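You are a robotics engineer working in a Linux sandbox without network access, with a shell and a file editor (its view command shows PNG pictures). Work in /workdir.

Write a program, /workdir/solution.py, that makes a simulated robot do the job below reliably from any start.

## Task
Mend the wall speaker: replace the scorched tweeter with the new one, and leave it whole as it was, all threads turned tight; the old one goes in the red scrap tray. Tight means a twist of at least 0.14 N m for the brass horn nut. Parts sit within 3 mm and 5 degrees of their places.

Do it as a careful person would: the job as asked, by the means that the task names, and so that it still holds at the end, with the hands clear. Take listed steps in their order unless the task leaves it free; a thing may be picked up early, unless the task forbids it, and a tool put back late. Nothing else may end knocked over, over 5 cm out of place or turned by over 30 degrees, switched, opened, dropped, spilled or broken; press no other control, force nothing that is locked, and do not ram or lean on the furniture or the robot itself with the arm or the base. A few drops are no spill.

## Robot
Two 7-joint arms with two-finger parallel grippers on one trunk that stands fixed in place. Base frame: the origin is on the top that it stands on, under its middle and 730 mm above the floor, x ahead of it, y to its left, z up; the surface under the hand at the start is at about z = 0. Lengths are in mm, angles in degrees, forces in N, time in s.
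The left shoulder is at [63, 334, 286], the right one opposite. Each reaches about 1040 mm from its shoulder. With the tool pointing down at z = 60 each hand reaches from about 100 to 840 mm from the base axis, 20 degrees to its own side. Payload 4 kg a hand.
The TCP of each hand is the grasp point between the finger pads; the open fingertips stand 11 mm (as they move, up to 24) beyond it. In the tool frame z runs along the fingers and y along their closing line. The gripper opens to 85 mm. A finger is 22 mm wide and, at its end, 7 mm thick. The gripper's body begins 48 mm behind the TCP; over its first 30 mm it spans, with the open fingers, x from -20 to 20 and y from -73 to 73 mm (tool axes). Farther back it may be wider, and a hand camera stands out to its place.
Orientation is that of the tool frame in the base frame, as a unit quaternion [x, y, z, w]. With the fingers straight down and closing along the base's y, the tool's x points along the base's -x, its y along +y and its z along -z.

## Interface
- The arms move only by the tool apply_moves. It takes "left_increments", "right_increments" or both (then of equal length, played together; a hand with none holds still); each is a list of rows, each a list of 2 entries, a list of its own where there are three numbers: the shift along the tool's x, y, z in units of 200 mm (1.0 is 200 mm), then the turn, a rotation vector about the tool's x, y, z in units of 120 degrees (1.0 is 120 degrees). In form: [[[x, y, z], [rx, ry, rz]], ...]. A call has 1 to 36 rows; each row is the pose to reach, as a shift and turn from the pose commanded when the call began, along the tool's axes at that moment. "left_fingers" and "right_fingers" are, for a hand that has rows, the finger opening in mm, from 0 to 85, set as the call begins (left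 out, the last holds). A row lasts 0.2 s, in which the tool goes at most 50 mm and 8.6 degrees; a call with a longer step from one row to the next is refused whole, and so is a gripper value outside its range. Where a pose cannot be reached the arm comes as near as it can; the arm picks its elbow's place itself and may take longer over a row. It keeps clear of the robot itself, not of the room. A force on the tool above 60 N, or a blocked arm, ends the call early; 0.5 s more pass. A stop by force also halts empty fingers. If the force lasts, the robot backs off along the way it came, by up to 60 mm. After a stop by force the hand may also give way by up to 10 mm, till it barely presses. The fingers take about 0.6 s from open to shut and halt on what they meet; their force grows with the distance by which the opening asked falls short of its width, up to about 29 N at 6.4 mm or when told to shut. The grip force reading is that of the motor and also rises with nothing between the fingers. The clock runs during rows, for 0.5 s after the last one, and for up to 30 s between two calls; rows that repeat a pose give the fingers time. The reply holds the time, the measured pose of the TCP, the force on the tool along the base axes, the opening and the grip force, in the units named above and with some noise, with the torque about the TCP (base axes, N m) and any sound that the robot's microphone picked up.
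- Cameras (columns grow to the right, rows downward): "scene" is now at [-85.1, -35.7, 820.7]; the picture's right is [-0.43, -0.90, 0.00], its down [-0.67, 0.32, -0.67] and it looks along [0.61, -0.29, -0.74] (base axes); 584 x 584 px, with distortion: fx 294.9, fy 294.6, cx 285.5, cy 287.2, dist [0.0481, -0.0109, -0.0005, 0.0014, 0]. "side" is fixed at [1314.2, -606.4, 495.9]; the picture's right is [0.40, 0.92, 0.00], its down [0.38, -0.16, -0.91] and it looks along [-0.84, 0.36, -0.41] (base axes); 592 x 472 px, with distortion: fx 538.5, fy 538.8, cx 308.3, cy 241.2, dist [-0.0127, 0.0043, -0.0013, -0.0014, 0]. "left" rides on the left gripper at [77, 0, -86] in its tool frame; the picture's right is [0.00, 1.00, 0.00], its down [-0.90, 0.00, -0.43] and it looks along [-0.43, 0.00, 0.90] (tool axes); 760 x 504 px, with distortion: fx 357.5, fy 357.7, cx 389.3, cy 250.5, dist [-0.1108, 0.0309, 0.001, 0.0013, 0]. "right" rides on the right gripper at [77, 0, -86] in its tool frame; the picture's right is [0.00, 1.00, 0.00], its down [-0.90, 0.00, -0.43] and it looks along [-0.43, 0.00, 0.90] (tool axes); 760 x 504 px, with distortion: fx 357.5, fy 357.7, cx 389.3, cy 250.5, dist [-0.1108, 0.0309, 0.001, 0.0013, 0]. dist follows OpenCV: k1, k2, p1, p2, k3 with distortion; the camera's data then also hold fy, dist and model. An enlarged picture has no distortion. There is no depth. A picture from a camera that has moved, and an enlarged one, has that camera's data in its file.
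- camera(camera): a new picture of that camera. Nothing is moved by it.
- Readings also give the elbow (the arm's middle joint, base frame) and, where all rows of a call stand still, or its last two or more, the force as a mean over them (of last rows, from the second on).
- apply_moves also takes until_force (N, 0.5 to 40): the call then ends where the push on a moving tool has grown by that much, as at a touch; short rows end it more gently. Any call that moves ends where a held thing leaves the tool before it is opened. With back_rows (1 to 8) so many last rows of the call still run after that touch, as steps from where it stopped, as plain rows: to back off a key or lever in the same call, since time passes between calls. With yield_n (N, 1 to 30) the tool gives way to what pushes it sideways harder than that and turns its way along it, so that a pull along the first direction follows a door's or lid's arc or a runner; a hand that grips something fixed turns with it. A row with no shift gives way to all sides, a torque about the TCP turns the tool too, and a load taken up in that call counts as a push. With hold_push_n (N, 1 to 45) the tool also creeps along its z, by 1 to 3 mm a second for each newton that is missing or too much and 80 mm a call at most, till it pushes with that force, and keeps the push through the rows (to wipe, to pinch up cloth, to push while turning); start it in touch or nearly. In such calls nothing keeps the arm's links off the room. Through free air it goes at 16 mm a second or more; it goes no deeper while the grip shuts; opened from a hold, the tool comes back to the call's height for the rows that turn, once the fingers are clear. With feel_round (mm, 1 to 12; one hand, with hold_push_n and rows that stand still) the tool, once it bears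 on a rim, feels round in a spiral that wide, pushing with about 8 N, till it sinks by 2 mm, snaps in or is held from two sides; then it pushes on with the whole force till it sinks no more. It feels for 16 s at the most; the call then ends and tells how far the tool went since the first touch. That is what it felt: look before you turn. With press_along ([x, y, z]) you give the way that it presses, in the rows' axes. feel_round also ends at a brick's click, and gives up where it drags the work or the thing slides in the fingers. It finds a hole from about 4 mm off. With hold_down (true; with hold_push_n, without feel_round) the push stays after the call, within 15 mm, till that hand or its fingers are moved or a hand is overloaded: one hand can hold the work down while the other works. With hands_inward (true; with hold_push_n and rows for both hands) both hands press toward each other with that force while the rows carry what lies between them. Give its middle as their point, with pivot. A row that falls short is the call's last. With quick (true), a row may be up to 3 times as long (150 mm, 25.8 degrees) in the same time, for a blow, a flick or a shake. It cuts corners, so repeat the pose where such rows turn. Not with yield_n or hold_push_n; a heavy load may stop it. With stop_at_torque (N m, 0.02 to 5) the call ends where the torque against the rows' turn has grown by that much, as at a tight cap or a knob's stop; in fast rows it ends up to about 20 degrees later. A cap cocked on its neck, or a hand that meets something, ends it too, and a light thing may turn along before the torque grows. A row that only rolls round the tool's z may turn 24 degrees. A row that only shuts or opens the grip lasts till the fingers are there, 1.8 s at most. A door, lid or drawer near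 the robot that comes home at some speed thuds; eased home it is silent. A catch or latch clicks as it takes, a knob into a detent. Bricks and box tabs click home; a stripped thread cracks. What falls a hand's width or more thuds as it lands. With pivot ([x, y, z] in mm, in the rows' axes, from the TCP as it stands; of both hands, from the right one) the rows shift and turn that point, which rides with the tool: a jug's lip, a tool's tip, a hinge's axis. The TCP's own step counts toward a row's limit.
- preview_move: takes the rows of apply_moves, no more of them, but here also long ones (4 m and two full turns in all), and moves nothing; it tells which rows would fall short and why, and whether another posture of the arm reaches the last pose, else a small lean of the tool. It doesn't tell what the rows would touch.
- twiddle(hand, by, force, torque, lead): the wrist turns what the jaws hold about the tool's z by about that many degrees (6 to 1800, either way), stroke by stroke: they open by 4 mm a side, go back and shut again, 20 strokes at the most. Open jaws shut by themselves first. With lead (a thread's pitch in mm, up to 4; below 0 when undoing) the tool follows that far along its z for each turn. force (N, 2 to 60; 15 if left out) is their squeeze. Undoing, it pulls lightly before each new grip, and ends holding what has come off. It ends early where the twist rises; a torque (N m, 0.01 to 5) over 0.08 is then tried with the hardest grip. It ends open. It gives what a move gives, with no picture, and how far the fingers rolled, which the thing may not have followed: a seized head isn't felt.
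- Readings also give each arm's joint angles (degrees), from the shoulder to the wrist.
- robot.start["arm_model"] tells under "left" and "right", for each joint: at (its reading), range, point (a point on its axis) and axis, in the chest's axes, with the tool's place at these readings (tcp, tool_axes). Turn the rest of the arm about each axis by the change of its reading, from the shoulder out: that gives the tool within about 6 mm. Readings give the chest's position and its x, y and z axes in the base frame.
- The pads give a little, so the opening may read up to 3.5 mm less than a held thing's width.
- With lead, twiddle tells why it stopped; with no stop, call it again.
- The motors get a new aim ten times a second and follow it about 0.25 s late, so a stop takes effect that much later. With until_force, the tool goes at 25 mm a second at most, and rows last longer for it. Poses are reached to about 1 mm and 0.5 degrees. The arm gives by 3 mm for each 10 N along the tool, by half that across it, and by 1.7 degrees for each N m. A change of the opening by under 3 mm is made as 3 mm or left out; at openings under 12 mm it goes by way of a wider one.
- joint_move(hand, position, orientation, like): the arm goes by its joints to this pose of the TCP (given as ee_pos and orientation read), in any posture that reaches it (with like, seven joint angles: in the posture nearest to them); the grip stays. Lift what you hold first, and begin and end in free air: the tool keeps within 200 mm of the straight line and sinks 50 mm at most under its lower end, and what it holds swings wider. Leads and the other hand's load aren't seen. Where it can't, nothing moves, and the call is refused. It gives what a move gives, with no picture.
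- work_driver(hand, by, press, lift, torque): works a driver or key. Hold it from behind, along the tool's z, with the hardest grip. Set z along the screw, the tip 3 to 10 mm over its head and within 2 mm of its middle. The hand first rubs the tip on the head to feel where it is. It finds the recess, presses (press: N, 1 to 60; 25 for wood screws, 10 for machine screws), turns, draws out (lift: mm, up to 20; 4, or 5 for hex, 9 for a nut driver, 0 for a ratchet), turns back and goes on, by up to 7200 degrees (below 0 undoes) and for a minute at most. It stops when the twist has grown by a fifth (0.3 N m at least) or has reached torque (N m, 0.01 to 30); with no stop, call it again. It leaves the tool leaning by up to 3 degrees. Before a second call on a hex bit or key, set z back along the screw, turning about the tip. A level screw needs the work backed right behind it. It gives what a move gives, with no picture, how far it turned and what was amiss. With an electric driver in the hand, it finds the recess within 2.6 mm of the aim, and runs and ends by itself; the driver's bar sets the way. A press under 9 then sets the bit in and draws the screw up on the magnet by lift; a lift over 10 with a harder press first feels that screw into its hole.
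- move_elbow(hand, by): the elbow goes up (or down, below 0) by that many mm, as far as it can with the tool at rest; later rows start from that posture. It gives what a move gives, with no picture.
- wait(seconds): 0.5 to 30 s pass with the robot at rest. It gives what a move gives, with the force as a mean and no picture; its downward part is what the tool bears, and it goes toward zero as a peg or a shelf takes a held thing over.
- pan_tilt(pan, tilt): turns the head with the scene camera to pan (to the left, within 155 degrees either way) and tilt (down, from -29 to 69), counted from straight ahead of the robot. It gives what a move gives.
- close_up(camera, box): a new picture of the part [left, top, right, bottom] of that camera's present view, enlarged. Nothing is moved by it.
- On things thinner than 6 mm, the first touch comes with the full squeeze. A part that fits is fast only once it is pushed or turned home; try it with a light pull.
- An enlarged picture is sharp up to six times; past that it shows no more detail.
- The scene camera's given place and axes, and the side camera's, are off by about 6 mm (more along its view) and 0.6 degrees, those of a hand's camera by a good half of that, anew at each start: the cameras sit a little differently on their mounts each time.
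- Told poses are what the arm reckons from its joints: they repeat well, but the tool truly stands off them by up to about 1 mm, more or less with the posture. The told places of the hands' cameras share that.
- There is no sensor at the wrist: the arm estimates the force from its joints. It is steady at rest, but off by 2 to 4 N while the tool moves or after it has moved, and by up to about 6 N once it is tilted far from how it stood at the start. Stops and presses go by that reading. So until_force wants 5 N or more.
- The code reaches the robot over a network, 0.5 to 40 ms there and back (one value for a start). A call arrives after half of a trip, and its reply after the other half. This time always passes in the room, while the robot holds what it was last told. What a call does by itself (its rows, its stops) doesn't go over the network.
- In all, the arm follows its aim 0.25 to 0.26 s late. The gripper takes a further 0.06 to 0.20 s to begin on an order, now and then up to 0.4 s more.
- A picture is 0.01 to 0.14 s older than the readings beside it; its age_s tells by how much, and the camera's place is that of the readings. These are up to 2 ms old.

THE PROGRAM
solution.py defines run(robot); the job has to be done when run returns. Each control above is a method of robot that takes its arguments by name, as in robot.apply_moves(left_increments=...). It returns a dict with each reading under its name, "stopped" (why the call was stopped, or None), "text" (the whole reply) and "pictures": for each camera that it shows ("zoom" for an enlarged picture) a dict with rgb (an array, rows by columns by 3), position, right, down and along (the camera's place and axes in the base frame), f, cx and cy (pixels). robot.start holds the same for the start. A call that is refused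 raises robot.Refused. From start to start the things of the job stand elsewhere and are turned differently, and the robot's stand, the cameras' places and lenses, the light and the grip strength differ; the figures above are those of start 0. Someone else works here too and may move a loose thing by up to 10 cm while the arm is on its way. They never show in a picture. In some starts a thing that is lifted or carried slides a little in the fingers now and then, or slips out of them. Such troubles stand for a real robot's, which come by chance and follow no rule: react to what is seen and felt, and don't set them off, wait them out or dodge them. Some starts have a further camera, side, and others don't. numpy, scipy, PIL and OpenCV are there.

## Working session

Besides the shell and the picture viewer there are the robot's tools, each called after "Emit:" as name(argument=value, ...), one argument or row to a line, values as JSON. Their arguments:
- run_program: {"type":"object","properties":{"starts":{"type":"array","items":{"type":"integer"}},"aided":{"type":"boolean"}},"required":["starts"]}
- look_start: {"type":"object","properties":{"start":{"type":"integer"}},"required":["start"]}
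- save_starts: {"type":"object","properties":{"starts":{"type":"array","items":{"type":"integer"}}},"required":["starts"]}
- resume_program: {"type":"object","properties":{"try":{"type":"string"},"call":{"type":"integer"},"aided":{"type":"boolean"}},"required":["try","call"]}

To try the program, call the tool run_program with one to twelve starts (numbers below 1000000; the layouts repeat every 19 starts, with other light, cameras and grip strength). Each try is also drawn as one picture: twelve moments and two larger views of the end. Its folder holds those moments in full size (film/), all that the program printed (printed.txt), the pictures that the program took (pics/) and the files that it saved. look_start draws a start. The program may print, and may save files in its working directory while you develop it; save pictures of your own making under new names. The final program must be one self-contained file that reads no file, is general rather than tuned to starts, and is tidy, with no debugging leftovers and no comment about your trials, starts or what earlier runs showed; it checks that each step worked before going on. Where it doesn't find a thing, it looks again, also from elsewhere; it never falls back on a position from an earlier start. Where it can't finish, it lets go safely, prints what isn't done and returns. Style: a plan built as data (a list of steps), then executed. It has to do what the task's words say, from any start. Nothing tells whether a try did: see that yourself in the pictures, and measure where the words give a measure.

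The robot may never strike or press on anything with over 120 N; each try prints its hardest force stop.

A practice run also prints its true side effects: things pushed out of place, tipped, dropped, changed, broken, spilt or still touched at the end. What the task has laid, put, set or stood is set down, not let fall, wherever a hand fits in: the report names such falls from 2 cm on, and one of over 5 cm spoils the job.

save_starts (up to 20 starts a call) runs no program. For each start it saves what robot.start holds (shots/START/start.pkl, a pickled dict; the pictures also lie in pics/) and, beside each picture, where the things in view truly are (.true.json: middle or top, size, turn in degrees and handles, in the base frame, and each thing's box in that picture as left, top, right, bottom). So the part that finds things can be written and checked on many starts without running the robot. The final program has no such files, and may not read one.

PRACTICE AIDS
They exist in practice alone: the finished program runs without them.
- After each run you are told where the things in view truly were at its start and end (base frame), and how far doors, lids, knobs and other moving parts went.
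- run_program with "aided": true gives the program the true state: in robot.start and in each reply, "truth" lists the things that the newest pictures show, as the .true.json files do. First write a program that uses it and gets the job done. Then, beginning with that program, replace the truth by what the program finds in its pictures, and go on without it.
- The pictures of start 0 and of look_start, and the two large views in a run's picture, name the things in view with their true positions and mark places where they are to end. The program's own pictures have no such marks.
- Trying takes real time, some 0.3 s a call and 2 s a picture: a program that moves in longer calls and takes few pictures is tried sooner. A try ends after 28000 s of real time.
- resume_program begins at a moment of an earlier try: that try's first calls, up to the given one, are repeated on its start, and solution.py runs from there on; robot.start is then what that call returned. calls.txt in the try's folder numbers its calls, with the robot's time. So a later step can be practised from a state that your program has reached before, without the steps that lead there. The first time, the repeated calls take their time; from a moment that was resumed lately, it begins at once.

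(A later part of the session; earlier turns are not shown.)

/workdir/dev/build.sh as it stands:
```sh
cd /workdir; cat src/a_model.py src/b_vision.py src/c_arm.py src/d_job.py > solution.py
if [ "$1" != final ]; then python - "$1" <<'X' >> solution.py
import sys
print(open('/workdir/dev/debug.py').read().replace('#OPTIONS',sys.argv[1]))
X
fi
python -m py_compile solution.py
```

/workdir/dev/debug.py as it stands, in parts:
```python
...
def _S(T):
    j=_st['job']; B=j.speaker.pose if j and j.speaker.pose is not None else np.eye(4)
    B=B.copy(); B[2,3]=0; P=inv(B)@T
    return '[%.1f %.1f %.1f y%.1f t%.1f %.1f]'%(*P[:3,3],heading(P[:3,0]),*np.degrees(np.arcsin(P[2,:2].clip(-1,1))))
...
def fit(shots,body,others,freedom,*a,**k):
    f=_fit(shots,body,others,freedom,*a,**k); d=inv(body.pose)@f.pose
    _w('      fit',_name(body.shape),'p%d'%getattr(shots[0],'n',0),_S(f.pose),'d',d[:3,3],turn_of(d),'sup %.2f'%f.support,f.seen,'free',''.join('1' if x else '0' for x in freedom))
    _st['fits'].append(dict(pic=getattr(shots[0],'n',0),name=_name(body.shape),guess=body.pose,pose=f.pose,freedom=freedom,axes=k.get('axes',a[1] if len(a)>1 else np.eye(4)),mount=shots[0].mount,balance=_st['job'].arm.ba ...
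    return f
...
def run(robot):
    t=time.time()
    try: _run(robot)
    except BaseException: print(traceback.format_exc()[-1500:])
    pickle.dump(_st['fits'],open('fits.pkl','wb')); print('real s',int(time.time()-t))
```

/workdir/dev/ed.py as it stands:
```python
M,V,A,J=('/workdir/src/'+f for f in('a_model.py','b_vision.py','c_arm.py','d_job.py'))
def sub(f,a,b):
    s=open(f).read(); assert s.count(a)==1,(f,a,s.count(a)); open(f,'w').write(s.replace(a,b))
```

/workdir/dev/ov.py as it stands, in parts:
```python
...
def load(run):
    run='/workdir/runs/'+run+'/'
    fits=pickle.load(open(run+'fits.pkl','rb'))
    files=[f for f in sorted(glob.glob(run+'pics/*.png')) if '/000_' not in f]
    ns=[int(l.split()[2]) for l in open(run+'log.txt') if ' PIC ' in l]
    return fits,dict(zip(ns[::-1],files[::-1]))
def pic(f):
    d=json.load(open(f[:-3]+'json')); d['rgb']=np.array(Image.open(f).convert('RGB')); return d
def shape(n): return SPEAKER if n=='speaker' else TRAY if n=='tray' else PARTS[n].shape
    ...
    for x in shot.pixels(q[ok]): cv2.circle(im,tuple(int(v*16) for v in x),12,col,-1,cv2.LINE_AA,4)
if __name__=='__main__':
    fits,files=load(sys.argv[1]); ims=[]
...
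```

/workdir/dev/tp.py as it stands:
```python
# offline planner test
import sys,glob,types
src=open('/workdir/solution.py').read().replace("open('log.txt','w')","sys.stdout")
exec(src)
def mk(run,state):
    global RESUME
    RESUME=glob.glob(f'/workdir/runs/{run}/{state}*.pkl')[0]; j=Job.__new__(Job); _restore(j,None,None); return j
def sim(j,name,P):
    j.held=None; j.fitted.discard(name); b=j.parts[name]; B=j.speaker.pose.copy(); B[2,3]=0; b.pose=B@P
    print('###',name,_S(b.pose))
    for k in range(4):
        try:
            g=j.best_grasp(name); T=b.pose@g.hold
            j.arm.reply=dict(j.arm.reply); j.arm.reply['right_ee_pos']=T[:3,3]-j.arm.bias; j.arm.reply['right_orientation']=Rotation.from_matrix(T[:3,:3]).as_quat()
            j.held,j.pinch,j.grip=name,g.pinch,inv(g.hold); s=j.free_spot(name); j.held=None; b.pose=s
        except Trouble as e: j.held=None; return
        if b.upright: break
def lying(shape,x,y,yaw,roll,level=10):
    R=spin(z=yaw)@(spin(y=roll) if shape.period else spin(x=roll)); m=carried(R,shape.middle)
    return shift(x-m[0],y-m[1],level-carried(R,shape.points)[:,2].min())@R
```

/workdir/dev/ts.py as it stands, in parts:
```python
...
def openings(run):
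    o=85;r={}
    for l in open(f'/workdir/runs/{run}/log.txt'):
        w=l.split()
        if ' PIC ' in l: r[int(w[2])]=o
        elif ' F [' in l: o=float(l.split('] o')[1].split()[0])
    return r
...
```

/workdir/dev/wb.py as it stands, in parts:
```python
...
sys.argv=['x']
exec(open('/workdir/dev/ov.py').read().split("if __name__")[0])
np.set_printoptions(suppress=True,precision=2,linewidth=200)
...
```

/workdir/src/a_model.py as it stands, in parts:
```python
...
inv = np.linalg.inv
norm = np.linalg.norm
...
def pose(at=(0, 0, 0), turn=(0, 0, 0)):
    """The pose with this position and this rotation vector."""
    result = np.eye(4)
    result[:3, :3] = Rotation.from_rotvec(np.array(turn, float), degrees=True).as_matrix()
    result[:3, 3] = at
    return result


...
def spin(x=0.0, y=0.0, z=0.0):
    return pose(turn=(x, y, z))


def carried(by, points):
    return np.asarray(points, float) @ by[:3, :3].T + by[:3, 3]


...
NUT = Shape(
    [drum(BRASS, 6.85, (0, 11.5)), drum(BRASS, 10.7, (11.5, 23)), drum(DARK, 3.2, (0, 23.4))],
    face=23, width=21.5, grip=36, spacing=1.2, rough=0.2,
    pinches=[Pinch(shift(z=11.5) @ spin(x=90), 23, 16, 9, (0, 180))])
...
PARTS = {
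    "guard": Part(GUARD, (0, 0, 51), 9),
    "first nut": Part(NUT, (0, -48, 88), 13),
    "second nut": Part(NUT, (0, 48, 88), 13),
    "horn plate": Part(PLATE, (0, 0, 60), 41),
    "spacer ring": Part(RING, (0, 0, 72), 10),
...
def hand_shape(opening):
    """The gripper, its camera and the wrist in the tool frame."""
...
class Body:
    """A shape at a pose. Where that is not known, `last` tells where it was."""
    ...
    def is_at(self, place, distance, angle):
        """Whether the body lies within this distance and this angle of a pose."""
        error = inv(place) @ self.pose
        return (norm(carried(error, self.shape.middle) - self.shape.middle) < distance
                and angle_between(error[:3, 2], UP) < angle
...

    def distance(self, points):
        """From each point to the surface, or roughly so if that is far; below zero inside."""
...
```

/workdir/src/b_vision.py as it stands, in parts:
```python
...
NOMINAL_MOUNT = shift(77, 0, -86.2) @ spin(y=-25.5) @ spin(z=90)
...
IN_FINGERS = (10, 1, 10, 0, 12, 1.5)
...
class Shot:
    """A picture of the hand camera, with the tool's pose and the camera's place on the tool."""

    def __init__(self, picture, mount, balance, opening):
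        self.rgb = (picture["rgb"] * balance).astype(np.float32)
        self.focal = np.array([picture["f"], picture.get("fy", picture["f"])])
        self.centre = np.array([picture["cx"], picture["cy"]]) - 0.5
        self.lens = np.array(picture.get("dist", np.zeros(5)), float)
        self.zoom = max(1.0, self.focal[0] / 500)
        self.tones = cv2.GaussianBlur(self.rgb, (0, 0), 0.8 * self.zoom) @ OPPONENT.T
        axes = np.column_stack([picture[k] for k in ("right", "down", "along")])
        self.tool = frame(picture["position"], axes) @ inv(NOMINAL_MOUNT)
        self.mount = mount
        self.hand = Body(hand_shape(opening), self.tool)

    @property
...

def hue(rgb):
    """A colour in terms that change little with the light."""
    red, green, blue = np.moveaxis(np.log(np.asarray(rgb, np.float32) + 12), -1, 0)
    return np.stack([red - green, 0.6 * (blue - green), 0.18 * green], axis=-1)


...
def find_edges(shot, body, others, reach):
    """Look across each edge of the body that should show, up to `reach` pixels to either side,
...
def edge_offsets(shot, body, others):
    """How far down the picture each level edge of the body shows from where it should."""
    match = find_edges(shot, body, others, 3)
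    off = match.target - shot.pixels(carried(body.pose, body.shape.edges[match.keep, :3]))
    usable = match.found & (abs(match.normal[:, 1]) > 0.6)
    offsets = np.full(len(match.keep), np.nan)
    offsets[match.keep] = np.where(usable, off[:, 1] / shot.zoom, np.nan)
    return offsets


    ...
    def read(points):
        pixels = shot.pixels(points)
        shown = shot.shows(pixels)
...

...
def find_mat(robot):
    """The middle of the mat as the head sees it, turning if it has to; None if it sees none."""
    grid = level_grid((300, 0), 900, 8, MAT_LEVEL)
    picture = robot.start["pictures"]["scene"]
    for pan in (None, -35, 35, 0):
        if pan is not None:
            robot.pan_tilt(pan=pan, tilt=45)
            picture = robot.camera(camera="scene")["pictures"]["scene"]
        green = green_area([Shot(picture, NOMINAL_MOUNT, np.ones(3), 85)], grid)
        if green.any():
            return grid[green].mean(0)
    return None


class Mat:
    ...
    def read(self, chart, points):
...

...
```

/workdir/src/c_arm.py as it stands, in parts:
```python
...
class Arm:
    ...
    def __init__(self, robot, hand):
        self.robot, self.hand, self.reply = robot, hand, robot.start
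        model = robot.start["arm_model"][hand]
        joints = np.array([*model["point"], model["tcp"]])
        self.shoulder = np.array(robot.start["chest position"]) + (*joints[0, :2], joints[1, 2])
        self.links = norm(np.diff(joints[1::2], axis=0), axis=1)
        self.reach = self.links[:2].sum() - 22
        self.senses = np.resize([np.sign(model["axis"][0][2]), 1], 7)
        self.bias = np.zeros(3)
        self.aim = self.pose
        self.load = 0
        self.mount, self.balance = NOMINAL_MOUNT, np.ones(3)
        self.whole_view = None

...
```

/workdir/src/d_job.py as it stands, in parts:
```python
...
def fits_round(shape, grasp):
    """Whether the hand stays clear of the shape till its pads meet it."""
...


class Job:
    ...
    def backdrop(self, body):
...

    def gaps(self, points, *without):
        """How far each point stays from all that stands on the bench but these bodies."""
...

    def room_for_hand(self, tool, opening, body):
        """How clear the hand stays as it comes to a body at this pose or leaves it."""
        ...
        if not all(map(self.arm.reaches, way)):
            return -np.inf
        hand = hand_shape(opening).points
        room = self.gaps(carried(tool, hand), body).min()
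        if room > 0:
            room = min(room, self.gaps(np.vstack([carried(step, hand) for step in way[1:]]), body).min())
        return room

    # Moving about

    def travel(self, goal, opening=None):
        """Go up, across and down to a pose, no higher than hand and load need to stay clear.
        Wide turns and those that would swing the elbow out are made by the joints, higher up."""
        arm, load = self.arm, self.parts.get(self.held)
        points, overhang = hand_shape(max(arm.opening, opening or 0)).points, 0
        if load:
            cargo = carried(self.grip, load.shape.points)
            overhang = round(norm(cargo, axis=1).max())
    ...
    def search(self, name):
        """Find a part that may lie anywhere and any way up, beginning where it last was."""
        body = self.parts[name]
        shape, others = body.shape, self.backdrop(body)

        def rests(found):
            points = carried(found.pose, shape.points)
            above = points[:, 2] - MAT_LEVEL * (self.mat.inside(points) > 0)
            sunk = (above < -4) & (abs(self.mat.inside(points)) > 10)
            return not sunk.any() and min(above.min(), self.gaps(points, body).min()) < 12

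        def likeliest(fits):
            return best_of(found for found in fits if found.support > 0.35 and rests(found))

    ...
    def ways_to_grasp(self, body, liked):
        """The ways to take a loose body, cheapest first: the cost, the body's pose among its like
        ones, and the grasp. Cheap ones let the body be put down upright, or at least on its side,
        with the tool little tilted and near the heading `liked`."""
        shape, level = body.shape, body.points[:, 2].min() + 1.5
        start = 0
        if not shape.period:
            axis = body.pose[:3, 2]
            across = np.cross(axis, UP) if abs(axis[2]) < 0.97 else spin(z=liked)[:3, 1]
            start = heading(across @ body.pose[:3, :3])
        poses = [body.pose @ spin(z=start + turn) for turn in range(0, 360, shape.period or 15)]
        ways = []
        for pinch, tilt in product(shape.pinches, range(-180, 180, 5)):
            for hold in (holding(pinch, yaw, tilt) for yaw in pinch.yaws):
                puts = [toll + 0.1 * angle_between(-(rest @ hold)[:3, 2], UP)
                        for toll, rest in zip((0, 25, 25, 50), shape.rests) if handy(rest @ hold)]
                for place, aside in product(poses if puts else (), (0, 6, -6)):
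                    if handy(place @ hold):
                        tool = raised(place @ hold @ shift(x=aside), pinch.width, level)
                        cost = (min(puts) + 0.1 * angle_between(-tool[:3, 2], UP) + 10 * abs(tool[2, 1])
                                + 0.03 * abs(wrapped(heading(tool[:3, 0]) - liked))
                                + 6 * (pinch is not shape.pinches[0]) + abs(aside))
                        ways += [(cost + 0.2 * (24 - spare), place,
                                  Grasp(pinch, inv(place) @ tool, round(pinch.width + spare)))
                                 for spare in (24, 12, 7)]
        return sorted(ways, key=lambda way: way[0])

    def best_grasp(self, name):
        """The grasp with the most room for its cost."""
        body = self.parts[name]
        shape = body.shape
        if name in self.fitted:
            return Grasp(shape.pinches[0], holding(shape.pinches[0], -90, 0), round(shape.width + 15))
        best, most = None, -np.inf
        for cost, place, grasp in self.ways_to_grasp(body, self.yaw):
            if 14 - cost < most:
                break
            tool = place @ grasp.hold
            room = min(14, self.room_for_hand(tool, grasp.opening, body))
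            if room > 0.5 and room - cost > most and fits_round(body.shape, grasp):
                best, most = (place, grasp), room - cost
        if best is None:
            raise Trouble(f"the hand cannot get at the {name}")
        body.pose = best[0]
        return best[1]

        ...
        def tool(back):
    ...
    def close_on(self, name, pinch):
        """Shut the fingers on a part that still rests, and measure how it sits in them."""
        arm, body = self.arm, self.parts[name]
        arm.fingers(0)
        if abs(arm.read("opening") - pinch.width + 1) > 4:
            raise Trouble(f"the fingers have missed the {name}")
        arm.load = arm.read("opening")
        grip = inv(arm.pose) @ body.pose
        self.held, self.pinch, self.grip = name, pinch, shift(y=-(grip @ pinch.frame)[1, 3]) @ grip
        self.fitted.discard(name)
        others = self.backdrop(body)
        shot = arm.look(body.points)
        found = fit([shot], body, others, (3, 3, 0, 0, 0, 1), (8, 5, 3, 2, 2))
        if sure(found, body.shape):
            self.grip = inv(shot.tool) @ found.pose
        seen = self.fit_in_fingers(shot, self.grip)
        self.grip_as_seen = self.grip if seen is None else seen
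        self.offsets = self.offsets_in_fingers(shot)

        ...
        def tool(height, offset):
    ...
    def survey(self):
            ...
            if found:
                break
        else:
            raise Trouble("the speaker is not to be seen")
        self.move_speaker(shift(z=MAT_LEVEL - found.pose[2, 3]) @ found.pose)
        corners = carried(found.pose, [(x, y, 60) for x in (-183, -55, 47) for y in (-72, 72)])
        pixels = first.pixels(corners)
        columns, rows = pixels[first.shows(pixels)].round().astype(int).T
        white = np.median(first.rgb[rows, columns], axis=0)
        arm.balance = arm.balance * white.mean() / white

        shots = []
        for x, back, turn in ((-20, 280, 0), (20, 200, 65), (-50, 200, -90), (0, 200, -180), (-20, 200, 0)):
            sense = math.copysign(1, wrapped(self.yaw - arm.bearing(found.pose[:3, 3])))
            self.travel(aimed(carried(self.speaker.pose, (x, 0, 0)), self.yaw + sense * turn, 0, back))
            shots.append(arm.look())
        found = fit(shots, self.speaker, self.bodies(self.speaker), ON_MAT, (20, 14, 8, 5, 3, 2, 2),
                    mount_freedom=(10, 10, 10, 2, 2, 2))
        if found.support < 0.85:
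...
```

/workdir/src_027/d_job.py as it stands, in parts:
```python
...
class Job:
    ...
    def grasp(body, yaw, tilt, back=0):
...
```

```bash
cd /workdir; cat > /tmp/e.py <<'X'
exec(open('dev/ed.py').read())
sub(V,'''    """A picture of the hand camera, with the tool's pose and the camera's place on the tool."""

    def __init__(self, picture, mount, balance, opening):
        self.rgb = (picture["rgb"] * balance).astype(np.float32)
''','''    """A picture of the hand camera, with the tool's pose and the camera's place on the tool.
    Without a colour balance, the palest part of the picture is taken to be white."""

    def __init__(self, picture, mount, balance, opening):
        self.balance = balance_for(palest(picture["rgb"])) if balance is None else balance
        self.rgb = (picture["rgb"] * self.balance).astype(np.float32)
''')
sub(V,'''def hue(rgb):
''','''def palest(rgb):
    """The palest pixels of a picture that are not overexposed."""
    pixels = rgb[rgb.max(2) < 250]
    return pixels[pixels.min(1) >= np.percentile(pixels.min(1), 88)]


def balance_for(whites):
    white = np.median(whites, axis=0) + 1
    return np.clip(white.mean() / white, 0.8, 1.25)


def hue(rgb):
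''')
sub(V,"Shot(picture, NOMINAL_MOUNT, np.ones(3), 85)","Shot(picture, NOMINAL_MOUNT, None, 85)")
sub(A,"self.mount, self.balance = NOMINAL_MOUNT, np.ones(3)","self.mount, self.balance = NOMINAL_MOUNT, None")
sub(J,'''        white = np.median(first.rgb[rows, columns], axis=0)
        arm.balance = arm.balance * white.mean() / white
''','''        arm.balance = first.balance * balance_for(first.rgb[rows, columns])
''')
sub(V,'''    """How far down the picture each level edge of the body shows from where it should."""
    match = find_edges(shot, body, others, 3)
    off = match.target - shot.pixels(carried(body.pose, body.shape.edges[match.keep, :3]))
    usable = match.found & (abs(match.normal[:, 1]) > 0.6)
    offsets = np.full(len(match.keep), np.nan)
    offsets[match.keep] = np.where(usable, off[:, 1] / shot.zoom, np.nan)
    return offsets
''','''    """How far from where it should each edge of a held body shows, of those edges that a slide
    along the fingers would move in the picture."""
    match = find_edges(shot, body, others, 3)
    points = carried(body.pose, body.shape.edges[match.keep, :3])
    off, slide = (((pixels - shot.pixels(points)) * match.normal).sum(1) / shot.zoom
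                  for pixels in (match.target, shot.pixels(points + shot.tool[:3, 2])))
    offsets = np.full(len(match.keep), np.nan)
    offsets[match.keep] = np.where(match.found & (abs(slide) > 0.7), off * np.sign(slide), np.nan)
    return offsets
''')
sub(J,'''        def rests(found):
            points = carried(found.pose, shape.points)
''','''        twins = [other for other in others if np.array_equal(other.shape.half, shape.half)]

        def possible(found):
            """Whether it rests on something, and is not a like part whose place is known."""
            if any(norm(carried(found.pose, shape.middle) - twin.middle) < shape.half.min() for twin in twins):
                return False
            points = carried(found.pose, shape.points)
''')
sub(J,"found.support > 0.35 and rests(found)","found.support > 0.35 and possible(found)")
sub(J,"        shape, others = body.shape, self.backdrop(body)\n\n        twins","        shape, others = body.shape, self.backdrop(body)\n        twins")
sub(J,'''        self.grip_as_seen = self.grip if seen is None else seen
''','''        agrees = seen is not None and Body(body.shape, seen).is_at(self.grip, 5, 8)
        self.grip_as_seen = seen if agrees else self.grip
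''')
sub(J,'''    # Moving about
''','''    def room_to_close(self, tool, grasp, body):
        """Whether the shutting fingers meet nothing but this body."""
        openings = range(round(grasp.pinch.width), grasp.opening, 6)
        return all(self.gaps(carried(tool, hand_shape(opening).points), body).min() > 0 for opening in openings)

    # Moving about
''')
sub(J,'''            if room > 0.5 and room - cost > most and fits_round(body.shape, grasp):
''','''            if (room > 0.5 and room - cost > most and fits_round(body.shape, grasp)
                    and self.room_to_close(tool, grasp, body)):
''')
X
python /tmp/e.py && sed -i "s/balance=_st\['job'\].arm.balance/balance=shots[0].balance/" dev/debug.py && sh dev/build.sh && cat > /tmp/t3.py <<'X'
exec(open('/workdir/dev/tp.py').read())
j=mk('032_start101','state_13_c509')
sim(j,'second nut',pose((248.1,6.2,20.0),(0,0,109.6))@spin(x=-89.7))
X
python /tmp/t3.py; cat > /tmp/g.py <<'X'
import sys,re
sys.argv=['x']
exec(open('/workdir/dev/ov.py').read().split("if __name__")[0])
np.set_printoptions(suppress=True,precision=1,linewidth=200)
from multiprocessing import Pool
def one(run):
    fits,files=load(run); L=open(f'runs/{run}/log.txt').read().split('\n'); out=[]; o=85
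    for i,l in enumerate(L):
        if ' F [' in l: o=float(l.split('] o')[1].split()[0])
        if l.startswith('> close_on'): name=l[11:]; st='c'
        elif l.startswith('> check_grip'): st='g'
        elif ' PIC ' in l and 'st' in dir() and st:
            n=int(l.split()[2]); sh=PARTS[name].shape
            if st=='c':
                f=[f for f in fits if f['pic']==n]; f0=f[0]
                gl=next(m for m in L[i:] if m.startswith('     grip')); seen=np.array(re.findall(r'\[([^\]]*)\]',gl)[1].split(),float)
                s0=Shot(pic(files[n]),f0['mount'],f0['balance'],o); f=min(f,key=lambda f:norm((inv(s0.tool)@f['pose'])[:3,3]-seen))
                g=inv(s0.tool)@f['pose']; others=[Body(shape(a),p) for a,p in f['others']]; o0=edge_offsets(s0,Body(sh,s0.tool@g),others)
            else:
                s=Shot(pic(files[n]),f0['mount'],f0['balance'],o); b=Body(sh,s.tool@g); oo=edge_offsets(s,b,others)
                r=fit([s],b,others,IN_FINGERS,(14,9,5,3,2,2),s.tool); k=np.isfinite(o0).sum()
                out.append('%s %-12s p%d n %d share %.2f refit %d d %s sup %.2f'%(run[-3:],name,n,k,(abs(oo-o0)<.7).sum()/max(k,1),' fit ' in L[i+1],(inv(s.tool)@r.pose-g)[:3,3],r.support))
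            st=None
    return out
with Pool(8) as p: R=sum(p.map(one,['032_start%d'%k for k in (102,103,104,105,107,109,110,112,113,116)]),[])
print(len(R)); print('\n'.join(r for r in R if float(r.split('share ')[1][:4])<.5 or 'refit 1' in r or norm(np.array(r.split('[')[1].split(']')[0].split(),float))>2))
X
nproc; python /tmp/g.py | awk '{k=$1 $2 $3; c[k]++; if(c[k]<=2)print}'
```

```text
### second nut [248.1 6.2 20.0 y109.6 t0.0 -89.7]
> best_grasp second nut
!  best_grasp Trouble('the hand cannot get at the second nut')
2
178
102 new tweeter  p11 n 123 share 0.02 refit 1 d [-4.9 -0.5  5.1] sup 0.66
102 horn plate   p69 n 107 share 0.05 refit 1 d [-0.5  0.  12.6] sup 0.96
102 guard        p90 n 75 share 0.03 refit 0 d [ 0.2 -0.1  3. ] sup 0.88
102 guard        p91 n 75 share 0.01 refit 0 d [ 0.2 -0.1  3. ] sup 0.94
102 guard        p93 n 75 share 0.01 refit 0 d [ 0.2 -0.1  3. ] sup 0.89
102 guard        p94 n 75 share 0.01 refit 0 d [ 0.2 -0.1  3. ] sup 0.94
102 guard        p96 n 75 share 0.01 refit 0 d [ 0.2 -0.1  3. ] sup 0.90
102 guard        p97 n 75 share 0.01 refit 0 d [ 0.2 -0.1  3. ] sup 0.93
102 guard        p99 n 75 share 0.01 refit 0 d [ 0.2 -0.1  3. ] sup 0.91
102 guard        p100 n 75 share 0.01 refit 0 d [ 0.2 -0.1  3. ] sup 0.94
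102 guard        p102 n 75 share 0.01 refit 0 d [ 0.2 -0.1  3. ] sup 0.91
102 guard        p103 n 75 share 0.01 refit 0 d [ 0.1 -0.1  3. ] sup 0.92
102 guard        p105 n 75 share 0.01 refit 0 d [ 0.1 -0.1  3. ] sup 0.90
102 guard        p106 n 75 share 0.01 refit 0 d [ 0.1 -0.1  3. ] sup 0.93
102 guard        p108 n 75 share 0.03 refit 0 d [ 0.1 -0.1  3. ] sup 0.90
102 guard        p109 n 75 share 0.01 refit 0 d [ 0.2 -0.1  3. ] sup 0.93
102 guard        p111 n 75 share 0.01 refit 0 d [ 0.1 -0.1  3. ] sup 0.89
102 guard        p112 n 75 share 0.01 refit 0 d [ 0.1 -0.1  3. ] sup 0.91
102 guard        p114 n 75 share 0.01 refit 0 d [ 0.1 -0.1  3. ] sup 0.90
102 guard        p115 n 75 share 0.01 refit 0 d [ 0.1 -0.1  3. ] sup 0.92
102 guard        p117 n 75 share 0.03 refit 0 d [ 0.4 -0.1  3. ] sup 0.90
102 guard        p118 n 75 share 0.01 refit 0 d [ 0.4 -0.1  3. ] sup 0.91
102 guard        p119 n 75 share 0.01 refit 0 d [-0.1 -0.   6.5] sup 0.97
103 new tweeter  p11 n 174 share 0.75 refit 0 d [-3.3 -2.  -1.8] sup 0.67
105 new tweeter  p11 n 143 share 0.05 refit 1 d [-5.5 -0.  10.2] sup 0.74
105 guard        p17 n 101 share 0.00 refit 1 d [0.  0.  6.8] sup 0.98
105 spacer ring  p41 n 127 share 0.02 refit 1 d [-0.5  0.1 -0.3] sup 0.87
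105 new tweeter  p55 n 169 share 0.04 refit 1 d [-8.7  0.3  0.3] sup 0.20
105 guard        p107 n 99 share 0.04 refit 1 d [ 0.1 -0.   4.4] sup 0.98
107 new tweeter  p11 n 134 share 0.66 refit 0 d [-1.4 -1.4  0.8] sup 0.62
109 spacer ring  p41 n 126 share 0.02 refit 1 d [-0.1  0.  -0.9] sup 0.90
109 guard        p90 n 90 share 0.00 refit 0 d [ 0.2 -0.   5.1] sup 0.97
109 guard        p91 n 90 share 0.00 refit 0 d [ 0.1 -0.   5.1] sup 0.99
109 guard        p93 n 90 share 0.00 refit 0 d [ 0.1 -0.   5.1] sup 0.96
109 guard        p94 n 90 share 0.00 refit 0 d [ 0.1 -0.   5.1] sup 0.99
109 guard        p96 n 90 share 0.02 refit 0 d [ 0.1 -0.   5.1] sup 0.96
109 guard        p97 n 90 share 0.01 refit 0 d [ 0.1 -0.   5.1] sup 0.99
109 guard        p99 n 90 share 0.03 refit 0 d [ 0.2 -0.   5.1] sup 0.97
109 guard        p100 n 90 share 0.00 refit 0 d [ 0.1 -0.   5.1] sup 0.99
109 guard        p102 n 90 share 0.02 refit 0 d [ 0.1 -0.   5.1] sup 0.96
109 guard        p103 n 90 share 0.00 refit 0 d [ 0.1 -0.   5.1] sup 0.99
109 guard        p105 n 90 share 0.01 refit 0 d [ 0.1 -0.   5.1] sup 0.96
109 guard        p106 n 90 share 0.01 refit 0 d [ 0.1 -0.   5.1] sup 0.99
109 guard        p108 n 90 share 0.02 refit 0 d [ 0.1 -0.   5.1] sup 0.96
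109 guard        p109 n 90 share 0.02 refit 0 d [ 0.1 -0.   5.1] sup 0.96
109 guard        p111 n 90 share 0.03 refit 0 d [ 0.1 -0.   5.1] sup 0.97
109 guard        p112 n 90 share 0.02 refit 0 d [ 0.1 -0.   5.1] sup 0.96
109 guard        p114 n 90 share 0.02 refit 0 d [ 0.1 -0.   5.1] sup 0.96
109 guard        p115 n 90 share 0.00 refit 0 d [ 0.1 -0.   5.1] sup 0.99
109 guard        p117 n 90 share 0.03 refit 0 d [ 0.4 -0.   5.1] sup 0.97
109 guard        p118 n 90 share 0.02 refit 0 d [ 0.4 -0.   5.1] sup 0.98
109 guard        p119 n 90 share 0.00 refit 0 d [0.3 0.  5.1] sup 0.97
110 horn plate   p70 n 106 share 0.02 refit 1 d [-1.9  0.1  1.6] sup 0.47
116 spacer ring  p41 n 127 share 0.35 refit 0 d [-0.  -0.  -0.5] sup 0.85
116 horn plate   p70 n 119 share 0.02 refit 1 d [-0.2  0.   6.1] sup 0.96
```

```bash
cd /workdir; sed -i 's/(0, 6, -6)):/(0, 6, -6, 9, -9)):/' src/d_job.py; sh dev/build.sh; time python /tmp/t3.py
```

```text
### second nut [248.1 6.2 20.0 y109.6 t0.0 -89.7]
> best_grasp second nut
!  best_grasp Trouble('the hand cannot get at the second nut')
real	0m13.642s
user	0m13.579s
sys	0m0.089s
```

```bash
cd /workdir; cat > /tmp/t3.py <<'X'
exec(open('/workdir/dev/tp.py').read())
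j=mk('032_start101','state_13_c509')
b=j.parts['second nut']; B=j.speaker.pose.copy(); B[2,3]=0; b.pose=B@pose((248.1,6.2,20.0),(0,0,109.6))@spin(x=-89.7)
print(_S(j.tray.pose),_S(j.parts['guard'].pose), j.gaps(b.points,b).min())
W=j.ways_to_grasp(b,j.yaw); print(len(W)); R=[]
for c,p,g in W:
    if g.pinch is NUT.pinches[1] and g.opening<32:
        T=p@g.hold; h=carried(T,hand_shape(g.opening).points)
        R.append((j.tray.distance(h).min(),j.parts['guard'].distance(h).min(),j.room_for_hand(T,g.opening,b),c,_S(T)))
R.sort(key=lambda r:-min(r[:2]))
for r in R[:12]: print('%.1f %.1f %.1f %.0f'%r[:4],r[4])
X
python /tmp/t3.py
```

```text
[229.3 60.0 10.0 y0.6 t0.0 0.0] [295.3 -85.7 10.0 y0.5 t0.0 0.0] -1.5720931813279577
11100
-0.7 8.9 -0.7 54 [237.4 2.4 39.9 y109.7 t-20.0 -0.3]
-0.8 14.1 -inf 39 [234.3 11.0 36.4 y-70.2 t35.0 0.3]
-0.8 14.1 -0.8 43 [234.3 11.0 36.4 y109.8 t-35.0 -0.3]
-0.8 14.1 -0.8 44 [234.3 11.0 36.4 y109.8 t-35.0 -0.3]
-0.8 14.1 -inf 40 [234.3 11.0 36.4 y-70.2 t35.0 0.3]
-0.8 14.1 -inf 42 [234.3 11.0 36.4 y-70.2 t35.0 0.3]
-0.8 14.1 -0.8 45 [234.3 11.0 36.4 y109.8 t-35.0 -0.3]
-0.8 14.1 -inf 40 [234.3 11.0 36.4 y-70.2 t35.0 0.3]
-0.8 14.1 -inf 41 [234.3 11.0 36.4 y-70.2 t35.0 0.3]
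-0.8 14.1 -0.8 44 [234.3 11.0 36.4 y109.8 t-35.0 -0.3]
-0.8 14.1 -0.8 46 [234.3 11.0 36.4 y109.8 t-35.0 -0.3]
-0.8 14.1 -0.8 46 [234.3 11.0 36.4 y109.8 t-35.0 -0.3]
```

Emit:
run_program(
  starts=[117,101,118,119,120,121,122,123,124,125,126,127],
)

```text
start 117: the program ran to its end; ended at 1346 s after 397 calls; force stops 0; side effects: none; picture: runs/035_start117/film.png
truly, at the start (base frame, mm): new tweeter middle [764.0, -603.0, 29.0], turned 23.0 degrees; tweeter spacer ring middle [614.0, -407.0, 88.0], turned 135.0 degrees; horn plate middle [614.0, -407.0, 90.0], turned 135.0 degrees; brass horn nut middle [648.0, -373.0, 110.0], turned 135.0 degrees; brass horn nut middle [581.0, -441.0, 110.0], turned 135.0 degrees; tweeter guard middle [614.0, -407.0, 98.0], turned 135.0 degrees; scorched tweeter middle [614.0, -407.0, 73.0], turned 135.0 degrees; horn scrap top [408.0, -271.0, 14.0], turned 135.0 degrees; speaker leaflet middle [465.0, -595.0, 173.0], turned 135.0 degrees; repair work board middle [581.0, -479.0, 20.0], turned 135.0 degrees; red scrap tray middle [408.0, -271.0, 25.0], turned 135.0 degrees; wall speaker middle [663.0, -455.0, 61.0], turned 135.0 degrees
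truly, at the end (base frame, mm): new tweeter middle [615.0, -407.0, 73.0], turned -71.0 degrees; tweeter spacer ring middle [615.0, -406.0, 88.0], turned 45.0 degrees; horn plate middle [614.0, -406.0, 90.0], turned 135.0 degrees; brass horn nut middle [648.0, -372.0, 110.0], turned 37.0 degrees; brass horn nut middle [580.0, -440.0, 110.0], turned 64.0 degrees; tweeter guard middle [614.0, -406.0, 98.0], turned 135.0 degrees; scorched tweeter middle [409.0, -270.0, 33.0], turned 135.0 degrees; horn scrap top [408.0, -271.0, 14.0], turned 135.0 degrees; wall speaker middle [662.0, -454.0, 61.0], turned 135.0 degrees; speaker leaflet middle [465.0, -595.0, 173.0], turned 135.0 degrees; repair work board middle [581.0, -479.0, 20.0], turned 135.0 degrees; red scrap tray middle [408.0, -271.0, 25.0], turned 135.0 degrees; clip microphone box middle [444.0, 484.0, 16.0], turned 49.0 degrees
fit part guard: the part has slipped from the fingers
The speaker is mended.
real s 930

start 101: the program ran to its end; ended at 1369 s after 391 calls; force stops 0; side effects: none; picture: runs/035_start101/film.png
truly, at the start (base frame, mm): new tweeter middle [926.0, -561.0, 29.0], turned 151.0 degrees; tweeter spacer ring middle [614.0, -407.0, 88.0], turned 135.0 degrees; horn plate middle [614.0, -407.0, 90.0], turned 135.0 degrees; brass horn nut middle [648.0, -373.0, 110.0], turned 135.0 degrees; brass horn nut middle [581.0, -441.0, 110.0], turned 135.0 degrees; tweeter guard middle [614.0, -407.0, 98.0], turned 135.0 degrees; scorched tweeter middle [614.0, -407.0, 73.0], turned 135.0 degrees; horn scrap top [408.0, -271.0, 14.0], turned 135.0 degrees; speaker leaflet middle [465.0, -595.0, 173.0], turned 135.0 degrees; repair work board middle [581.0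, -479.0, 20.0], turned 135.0 degrees; red scrap tray middle [408.0, -271.0, 25.0], turned 135.0 degrees; wall speaker middle [663.0, -455.0, 61.0], turned 135.0 degrees
truly, at the end (base frame, mm): new tweeter middle [614.0, -407.0, 73.0], turned 151.0 degrees; tweeter spacer ring middle [614.0, -407.0, 88.0], turned 45.0 degrees; horn plate middle [614.0, -408.0, 90.0], turned 135.0 degrees; brass horn nut middle [648.0, -372.0, 110.0], turned 67.0 degrees; brass horn nut middle [580.0, -440.0, 110.0], turned 10.0 degrees; tweeter guard middle [614.0, -406.0, 98.0], turned 135.0 degrees; scorched tweeter middle [409.0, -270.0, 33.0], turned 135.0 degrees; horn scrap top [408.0, -271.0, 14.0], turned 135.0 degrees; wall speaker middle [662.0, -454.0, 61.0], turned 135.0 degrees; speaker leaflet middle [465.0, -595.0, 173.0], turned 135.0 degrees; repair work board middle [581.0, -479.0, 20.0], turned 135.0 degrees; red scrap tray middle [408.0, -271.0, 25.0], turned 135.0 degrees; clip microphone box middle [444.0, 484.0, 16.0], turned 49.0 degrees
fit part horn plate: the part has slipped from the fingers
The speaker is mended.
real s 983

start 118: the program ran to its end; ended at 1284 s after 364 calls; force stops 0; side effects: none; picture: runs/035_start118/film.png
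truly, at the start (base frame, mm): new tweeter middle [879.0, -544.0, 29.0], turned 100.0 degrees; tweeter spacer ring middle [614.0, -407.0, 88.0], turned 135.0 degrees; horn plate middle [614.0, -407.0, 90.0], turned 135.0 degrees; brass horn nut middle [648.0, -373.0, 110.0], turned 135.0 degrees; brass horn nut middle [581.0, -441.0, 110.0], turned 135.0 degrees; tweeter guard middle [614.0, -407.0, 98.0], turned 135.0 degrees; scorched tweeter middle [614.0, -407.0, 73.0], turned 135.0 degrees; horn scrap top [408.0, -271.0, 14.0], turned 135.0 degrees; speaker leaflet middle [465.0, -595.0, 173.0], turned 135.0 degrees; repair work board middle [581.0, -479.0, 20.0], turned 135.0 degrees; wall speaker middle [663.0, -455.0, 61.0], turned 135.0 degrees; red scrap tray middle [408.0, -271.0, 25.0], turned 135.0 degrees
truly, at the end (base frame, mm): new tweeter middle [615.0, -406.0, 73.0], turned 85.0 degrees; tweeter spacer ring middle [615.0, -406.0, 88.0], turned 135.0 degrees; horn plate middle [615.0, -406.0, 90.0], turned 135.0 degrees; brass horn nut middle [648.0, -372.0, 110.0], turned 65.0 degrees; brass horn nut middle [580.0, -440.0, 110.0], turned 65.0 degrees; tweeter guard middle [614.0, -406.0, 98.0], turned 135.0 degrees; scorched tweeter middle [409.0, -270.0, 33.0], turned 135.0 degrees; horn scrap top [408.0, -271.0, 14.0], turned 135.0 degrees; wall speaker middle [662.0, -454.0, 61.0], turned 135.0 degrees; speaker leaflet middle [465.0, -595.0, 173.0], turned 135.0 degrees; repair work board middle [581.0, -479.0, 20.0], turned 135.0 degrees; red scrap tray middle [408.0, -271.0, 25.0], turned 135.0 degrees; clip microphone box middle [444.0, 484.0, 16.0], turned 49.0 degrees
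The speaker is mended.
real s 863

start 119: the simulator could not run this start; take another

start 120: the simulator could not run this start; take another

start 121: the program ran to its end; ended at 1309 s after 369 calls; force stops 0; side effects: none; picture: runs/035_start121/film.png
truly, at the start (base frame, mm): new tweeter middle [926.0, -564.0, 29.0], turned 63.0 degrees; tweeter spacer ring middle [614.0, -407.0, 88.0], turned 135.0 degrees; horn plate middle [614.0, -407.0, 90.0], turned 135.0 degrees; brass horn nut middle [648.0, -373.0, 110.0], turned 135.0 degrees; brass horn nut middle [581.0, -441.0, 110.0], turned 135.0 degrees; tweeter guard middle [614.0, -407.0, 98.0], turned 135.0 degrees; scorched tweeter middle [614.0, -407.0, 73.0], turned 135.0 degrees; horn scrap top [408.0, -271.0, 14.0], turned 135.0 degrees; speaker leaflet middle [465.0, -595.0, 173.0], turned 135.0 degrees; red scrap tray middle [408.0, -271.0, 25.0], turned 135.0 degrees; repair work board middle [581.0, -479.0, 20.0], turned 135.0 degrees; wall speaker middle [663.0, -455.0, 61.0], turned 135.0 degrees
truly, at the end (base frame, mm): new tweeter middle [615.0, -407.0, 73.0], turned -13.0 degrees; tweeter spacer ring middle [614.0, -406.0, 88.0], turned 135.0 degrees; horn plate middle [614.0, -408.0, 90.0], turned 135.0 degrees; brass horn nut middle [648.0, -372.0, 110.0], turned 68.0 degrees; brass horn nut middle [580.0, -440.0, 110.0], turned 67.0 degrees; tweeter guard middle [614.0, -406.0, 98.0], turned 135.0 degrees; scorched tweeter middle [410.0, -270.0, 33.0], turned 135.0 degrees; horn scrap top [408.0, -271.0, 14.0], turned 135.0 degrees; wall speaker middle [662.0, -454.0, 61.0], turned 135.0 degrees; speaker leaflet middle [465.0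, -595.0, 173.0], turned 135.0 degrees; repair work board middle [581.0, -479.0, 20.0], turned 135.0 degrees; red scrap tray middle [408.0, -271.0, 25.0], turned 135.0 degrees; clip microphone box middle [444.0, 484.0, 16.0], turned 49.0 degrees
The speaker is mended.
real s 892

start 122: the program ran to its end; ended at 1286 s after 363 calls; force stops 0; side effects: none; picture: runs/035_start122/film.png
truly, at the start (base frame, mm): new tweeter middle [780.0, -658.0, 29.0], turned 15.0 degrees; tweeter spacer ring middle [615.0, -406.0, 88.0], turned 135.0 degrees; horn plate middle [615.0, -406.0, 90.0], turned 135.0 degrees; brass horn nut middle [649.0, -372.0, 110.0], turned 135.0 degrees; brass horn nut middle [581.0, -440.0, 110.0], turned 135.0 degrees; tweeter guard middle [615.0, -406.0, 98.0], turned 135.0 degrees; scorched tweeter middle [615.0, -406.0, 73.0], turned 135.0 degrees; horn scrap top [408.0, -271.0, 14.0], turned 135.0 degrees; speaker leaflet middle [466.0, -595.0, 173.0], turned 135.0 degrees; repair work board middle [581.0, -479.0, 20.0], turned 135.0 degrees; red scrap tray middle [408.0, -271.0, 25.0], turned 135.0 degrees; wall speaker middle [663.0, -454.0, 61.0], turned 135.0 degrees
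truly, at the end (base frame, mm): new tweeter middle [614.0, -406.0, 73.0], turned -33.0 degrees; tweeter spacer ring middle [614.0, -406.0, 88.0], turned 135.0 degrees; horn plate middle [614.0, -406.0, 90.0], turned 135.0 degrees; brass horn nut middle [648.0, -372.0, 110.0], turned 64.0 degrees; brass horn nut middle [580.0, -441.0, 110.0], turned 56.0 degrees; tweeter guard middle [614.0, -406.0, 98.0], turned 135.0 degrees; scorched tweeter middle [410.0, -270.0, 33.0], turned 135.0 degrees; horn scrap top [408.0, -271.0, 14.0], turned 135.0 degrees; wall speaker middle [662.0, -454.0, 61.0], turned 135.0 degrees; speaker leaflet middle [466.0, -595.0, 173.0], turned 135.0 degrees; repair work board middle [581.0, -479.0, 20.0], turned 135.0 degrees; red scrap tray middle [408.0, -271.0, 25.0], turned 135.0 degrees; clip microphone box middle [444.0, 484.0, 16.0], turned 49.0 degrees
The speaker is mended.
real s 925

start 123: the program ran to its end; ended at 1368 s after 401 calls; force stops 0; side effects: none; picture: runs/035_start123/film.png
truly, at the start (base frame, mm): new tweeter middle [834.0, -658.0, 29.0], turned -59.0 degrees; tweeter spacer ring middle [614.0, -407.0, 88.0], turned 135.0 degrees; horn plate middle [614.0, -407.0, 90.0], turned 135.0 degrees; brass horn nut middle [648.0, -373.0, 110.0], turned 135.0 degrees; brass horn nut middle [581.0, -441.0, 110.0], turned 135.0 degrees; tweeter guard middle [614.0, -407.0, 98.0], turned 135.0 degrees; scorched tweeter middle [614.0, -407.0, 73.0], turned 135.0 degrees; horn scrap top [408.0, -271.0, 14.0], turned 135.0 degrees; speaker leaflet middle [465.0, -595.0, 173.0], turned 135.0 degrees; repair work board middle [581.0, -479.0, 20.0], turned 135.0 degrees; red scrap tray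 middle [408.0, -271.0, 25.0], turned 135.0 degrees; wall speaker middle [663.0, -455.0, 61.0], turned 135.0 degrees
truly, at the end (base frame, mm): new tweeter middle [614.0, -407.0, 73.0], turned -59.0 degrees; tweeter spacer ring middle [614.0, -406.0, 88.0], turned 135.0 degrees; horn plate middle [615.0, -407.0, 90.0], turned 135.0 degrees; brass horn nut middle [648.0, -373.0, 110.0], turned 67.0 degrees; brass horn nut middle [580.0, -441.0, 110.0], turned 111.0 degrees; tweeter guard middle [614.0, -407.0, 98.0], turned 135.0 degrees; scorched tweeter middle [409.0, -269.0, 33.0], turned 135.0 degrees; horn scrap top [408.0, -271.0, 14.0], turned 135.0 degrees; wall speaker middle [662.0, -455.0, 61.0], turned 135.0 degrees; speaker leaflet middle [465.0, -595.0, 173.0], turned 135.0 degrees; repair work board middle [581.0, -479.0, 20.0], turned 135.0 degrees; red scrap tray middle [408.0, -271.0, 25.0], turned 135.0 degrees; clip microphone box middle [444.0, 484.0, 16.0], turned 49.0 degrees
The speaker is mended.
real s 999

start 124: the program ran to its end; ended at 1349 s after 388 calls; force stops 0; side effects: none; picture: runs/035_start124/film.png
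truly, at the start (base frame, mm): new tweeter middle [837.0, -633.0, 29.0], turned -57.0 degrees; tweeter spacer ring middle [614.0, -407.0, 88.0], turned 135.0 degrees; horn plate middle [614.0, -407.0, 90.0], turned 135.0 degrees; brass horn nut middle [648.0, -373.0, 110.0], turned 135.0 degrees; brass horn nut middle [581.0, -441.0, 110.0], turned 135.0 degrees; tweeter guard middle [614.0, -407.0, 98.0], turned 135.0 degrees; scorched tweeter middle [614.0, -407.0, 73.0], turned 135.0 degrees; horn scrap top [408.0, -271.0, 14.0], turned 135.0 degrees; speaker leaflet middle [465.0, -595.0, 173.0], turned 135.0 degrees; repair work board middle [581.0, -479.0, 20.0], turned 135.0 degrees; wall speaker middle [663.0, -455.0, 61.0], turned 135.0 degrees; red scrap tray middle [408.0, -271.0, 25.0], turned 135.0 degrees
truly, at the end (base frame, mm): new tweeter middle [614.0, -406.0, 73.0], turned -72.0 degrees; tweeter spacer ring middle [614.0, -405.0, 88.0], turned 134.0 degrees; horn plate middle [614.0, -406.0, 90.0], turned 135.0 degrees; brass horn nut middle [648.0, -372.0, 110.0], turned 17.0 degrees; brass horn nut middle [580.0, -440.0, 110.0], turned 68.0 degrees; tweeter guard middle [614.0, -406.0, 98.0], turned 135.0 degrees; scorched tweeter middle [408.0, -270.0, 33.0], turned 135.0 degrees; horn scrap top [408.0, -271.0, 14.0], turned 135.0 degrees; wall speaker middle [662.0, -454.0, 61.0], turned 135.0 degrees; speaker leaflet middle [466.0, -595.0, 173.0], turned 135.0 degrees; repair work board middle [581.0, -479.0, 20.0], turned 135.0 degrees; red scrap tray middle [408.0, -271.0, 25.0], turned 135.0 degrees; clip microphone box middle [444.0, 484.0, 16.0], turned 49.0 degrees
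fit part horn plate: the part has slipped from the fingers
The speaker is mended.
real s 968

start 125: the program ran to its end; ended at 1415 s after 417 calls; force stops 0; side effects: none; picture: runs/035_start125/film.png
truly, at the start (base frame, mm): new tweeter middle [784.0, -691.0, 29.0], turned 115.0 degrees; tweeter spacer ring middle [650.0, -442.0, 88.0], turned 135.0 degrees; horn plate middle [650.0, -442.0, 90.0], turned 135.0 degrees; brass horn nut middle [684.0, -408.0, 110.0], turned 135.0 degrees; brass horn nut middle [616.0, -476.0, 110.0], turned 135.0 degrees; tweeter guard middle [650.0, -442.0, 98.0], turned 135.0 degrees; scorched tweeter middle [650.0, -442.0, 73.0], turned 135.0 degrees; horn scrap top [443.0, -306.0, 14.0], turned 135.0 degrees; speaker leaflet middle [501.0, -631.0, 173.0], turned 135.0 degrees; red scrap tray middle [443.0, -306.0, 25.0], turned 135.0 degrees; repair work board middle [617.0, -515.0, 20.0], turned 135.0 degrees; wall speaker middle [698.0, -490.0, 61.0], turned 135.0 degrees
truly, at the end (base frame, mm): new tweeter middle [650.0, -442.0, 73.0], turned 71.0 degrees; tweeter spacer ring middle [650.0, -442.0, 88.0], turned 164.0 degrees; horn plate middle [650.0, -442.0, 90.0], turned 135.0 degrees; brass horn nut middle [684.0, -408.0, 110.0], turned 68.0 degrees; brass horn nut middle [616.0, -476.0, 110.0], turned 9.0 degrees; tweeter guard middle [650.0, -442.0, 98.0], turned 135.0 degrees; scorched tweeter middle [444.0, -305.0, 33.0], turned 135.0 degrees; horn scrap top [443.0, -306.0, 14.0], turned 135.0 degrees; wall speaker middle [698.0, -490.0, 61.0], turned 135.0 degrees; speaker leaflet middle [501.0, -631.0, 173.0], turned 135.0 degrees; repair work board middle [617.0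, -515.0, 20.0], turned 135.0 degrees; red scrap tray middle [443.0, -306.0, 25.0], turned 135.0 degrees; clip microphone box middle [479.0, 448.0, 16.0], turned 49.0 degrees; direct box middle [409.0, 505.0, 18.0], turned 42.0 degrees
bring near new tweeter: the part has slipped from the fingers
lay aside guard: the part has slipped from the fingers
The speaker is mended.
real s 1012

start 126: the program ran to its end; ended at 1289 s after 360 calls; force stops 0; side effects: none; picture: runs/035_start126/film.png
truly, at the start (base frame, mm): new tweeter middle [800.0, -575.0, 29.0], turned 91.0 degrees; tweeter spacer ring middle [615.0, -406.0, 88.0], turned 135.0 degrees; horn plate middle [615.0, -406.0, 90.0], turned 135.0 degrees; brass horn nut middle [649.0, -372.0, 110.0], turned 135.0 degrees; brass horn nut middle [581.0, -440.0, 110.0], turned 135.0 degrees; tweeter guard middle [615.0, -406.0, 98.0], turned 135.0 degrees; scorched tweeter middle [615.0, -406.0, 73.0], turned 135.0 degrees; horn scrap top [408.0, -271.0, 14.0], turned 135.0 degrees; speaker leaflet middle [466.0, -595.0, 173.0], turned 135.0 degrees; red scrap tray middle [408.0, -271.0, 25.0], turned 135.0 degrees; repair work board middle [581.0, -479.0, 20.0], turned 135.0 degrees; wall speaker middle [663.0, -454.0, 61.0], turned 135.0 degrees
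truly, at the end (base frame, mm): new tweeter middle [614.0, -406.0, 73.0], turned 31.0 degrees; tweeter spacer ring middle [614.0, -406.0, 88.0], turned 135.0 degrees; horn plate middle [615.0, -406.0, 90.0], turned 135.0 degrees; brass horn nut middle [648.0, -372.0, 110.0], turned 82.0 degrees; brass horn nut middle [580.0, -440.0, 110.0], turned 14.0 degrees; tweeter guard middle [614.0, -406.0, 98.0], turned 135.0 degrees; scorched tweeter middle [411.0, -268.0, 33.0], turned 135.0 degrees; horn scrap top [408.0, -271.0, 14.0], turned 135.0 degrees; wall speaker middle [663.0, -454.0, 61.0], turned 135.0 degrees; speaker leaflet middle [466.0, -595.0, 173.0], turned 135.0 degrees; repair work board middle [581.0, -479.0, 20.0], turned 135.0 degrees; red scrap tray middle [408.0, -271.0, 25.0], turned 135.0 degrees; clip microphone box middle [444.0, 484.0, 16.0], turned 49.0 degrees
The speaker is mended.
real s 915

start 127: the program ran to its end; ended at 1294 s after 372 calls; force stops 0; side effects: none; picture: runs/035_start127/film.png
truly, at the start (base frame, mm): new tweeter middle [898.0, -559.0, 29.0], turned 179.0 degrees; tweeter spacer ring middle [615.0, -406.0, 88.0], turned 135.0 degrees; horn plate middle [615.0, -406.0, 90.0], turned 135.0 degrees; brass horn nut middle [649.0, -372.0, 110.0], turned 135.0 degrees; brass horn nut middle [581.0, -440.0, 110.0], turned 135.0 degrees; tweeter guard middle [615.0, -406.0, 98.0], turned 135.0 degrees; scorched tweeter middle [615.0, -406.0, 73.0], turned 135.0 degrees; horn scrap top [408.0, -271.0, 14.0], turned 135.0 degrees; speaker leaflet middle [466.0, -595.0, 173.0], turned 135.0 degrees; repair work board middle [581.0, -479.0, 20.0], turned 135.0 degrees; red scrap tray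 middle [408.0, -271.0, 25.0], turned 135.0 degrees; wall speaker middle [663.0, -454.0, 61.0], turned 135.0 degrees
truly, at the end (base frame, mm): new tweeter middle [614.0, -406.0, 73.0], turned 179.0 degrees; tweeter spacer ring middle [614.0, -406.0, 88.0], turned 135.0 degrees; horn plate middle [615.0, -407.0, 90.0], turned 135.0 degrees; brass horn nut middle [648.0, -372.0, 110.0], turned 68.0 degrees; brass horn nut middle [580.0, -440.0, 110.0], turned 67.0 degrees; tweeter guard middle [614.0, -406.0, 98.0], turned 135.0 degrees; scorched tweeter middle [410.0, -269.0, 33.0], turned 135.0 degrees; horn scrap top [408.0, -271.0, 14.0], turned 135.0 degrees; wall speaker middle [662.0, -454.0, 61.0], turned 135.0 degrees; speaker leaflet middle [466.0, -595.0, 173.0], turned 135.0 degrees; repair work board middle [581.0, -479.0, 20.0], turned 135.0 degrees; red scrap tray middle [408.0, -271.0, 25.0], turned 135.0 degrees; clip microphone box middle [444.0, 484.0, 16.0], turned 49.0 degrees
The speaker is mended.
real s 916
```

```bash
cd /workdir; cp -r src src_035; sh dev/build.sh "DROP=0.012; SEED=1"
```

```text
(no output)
```

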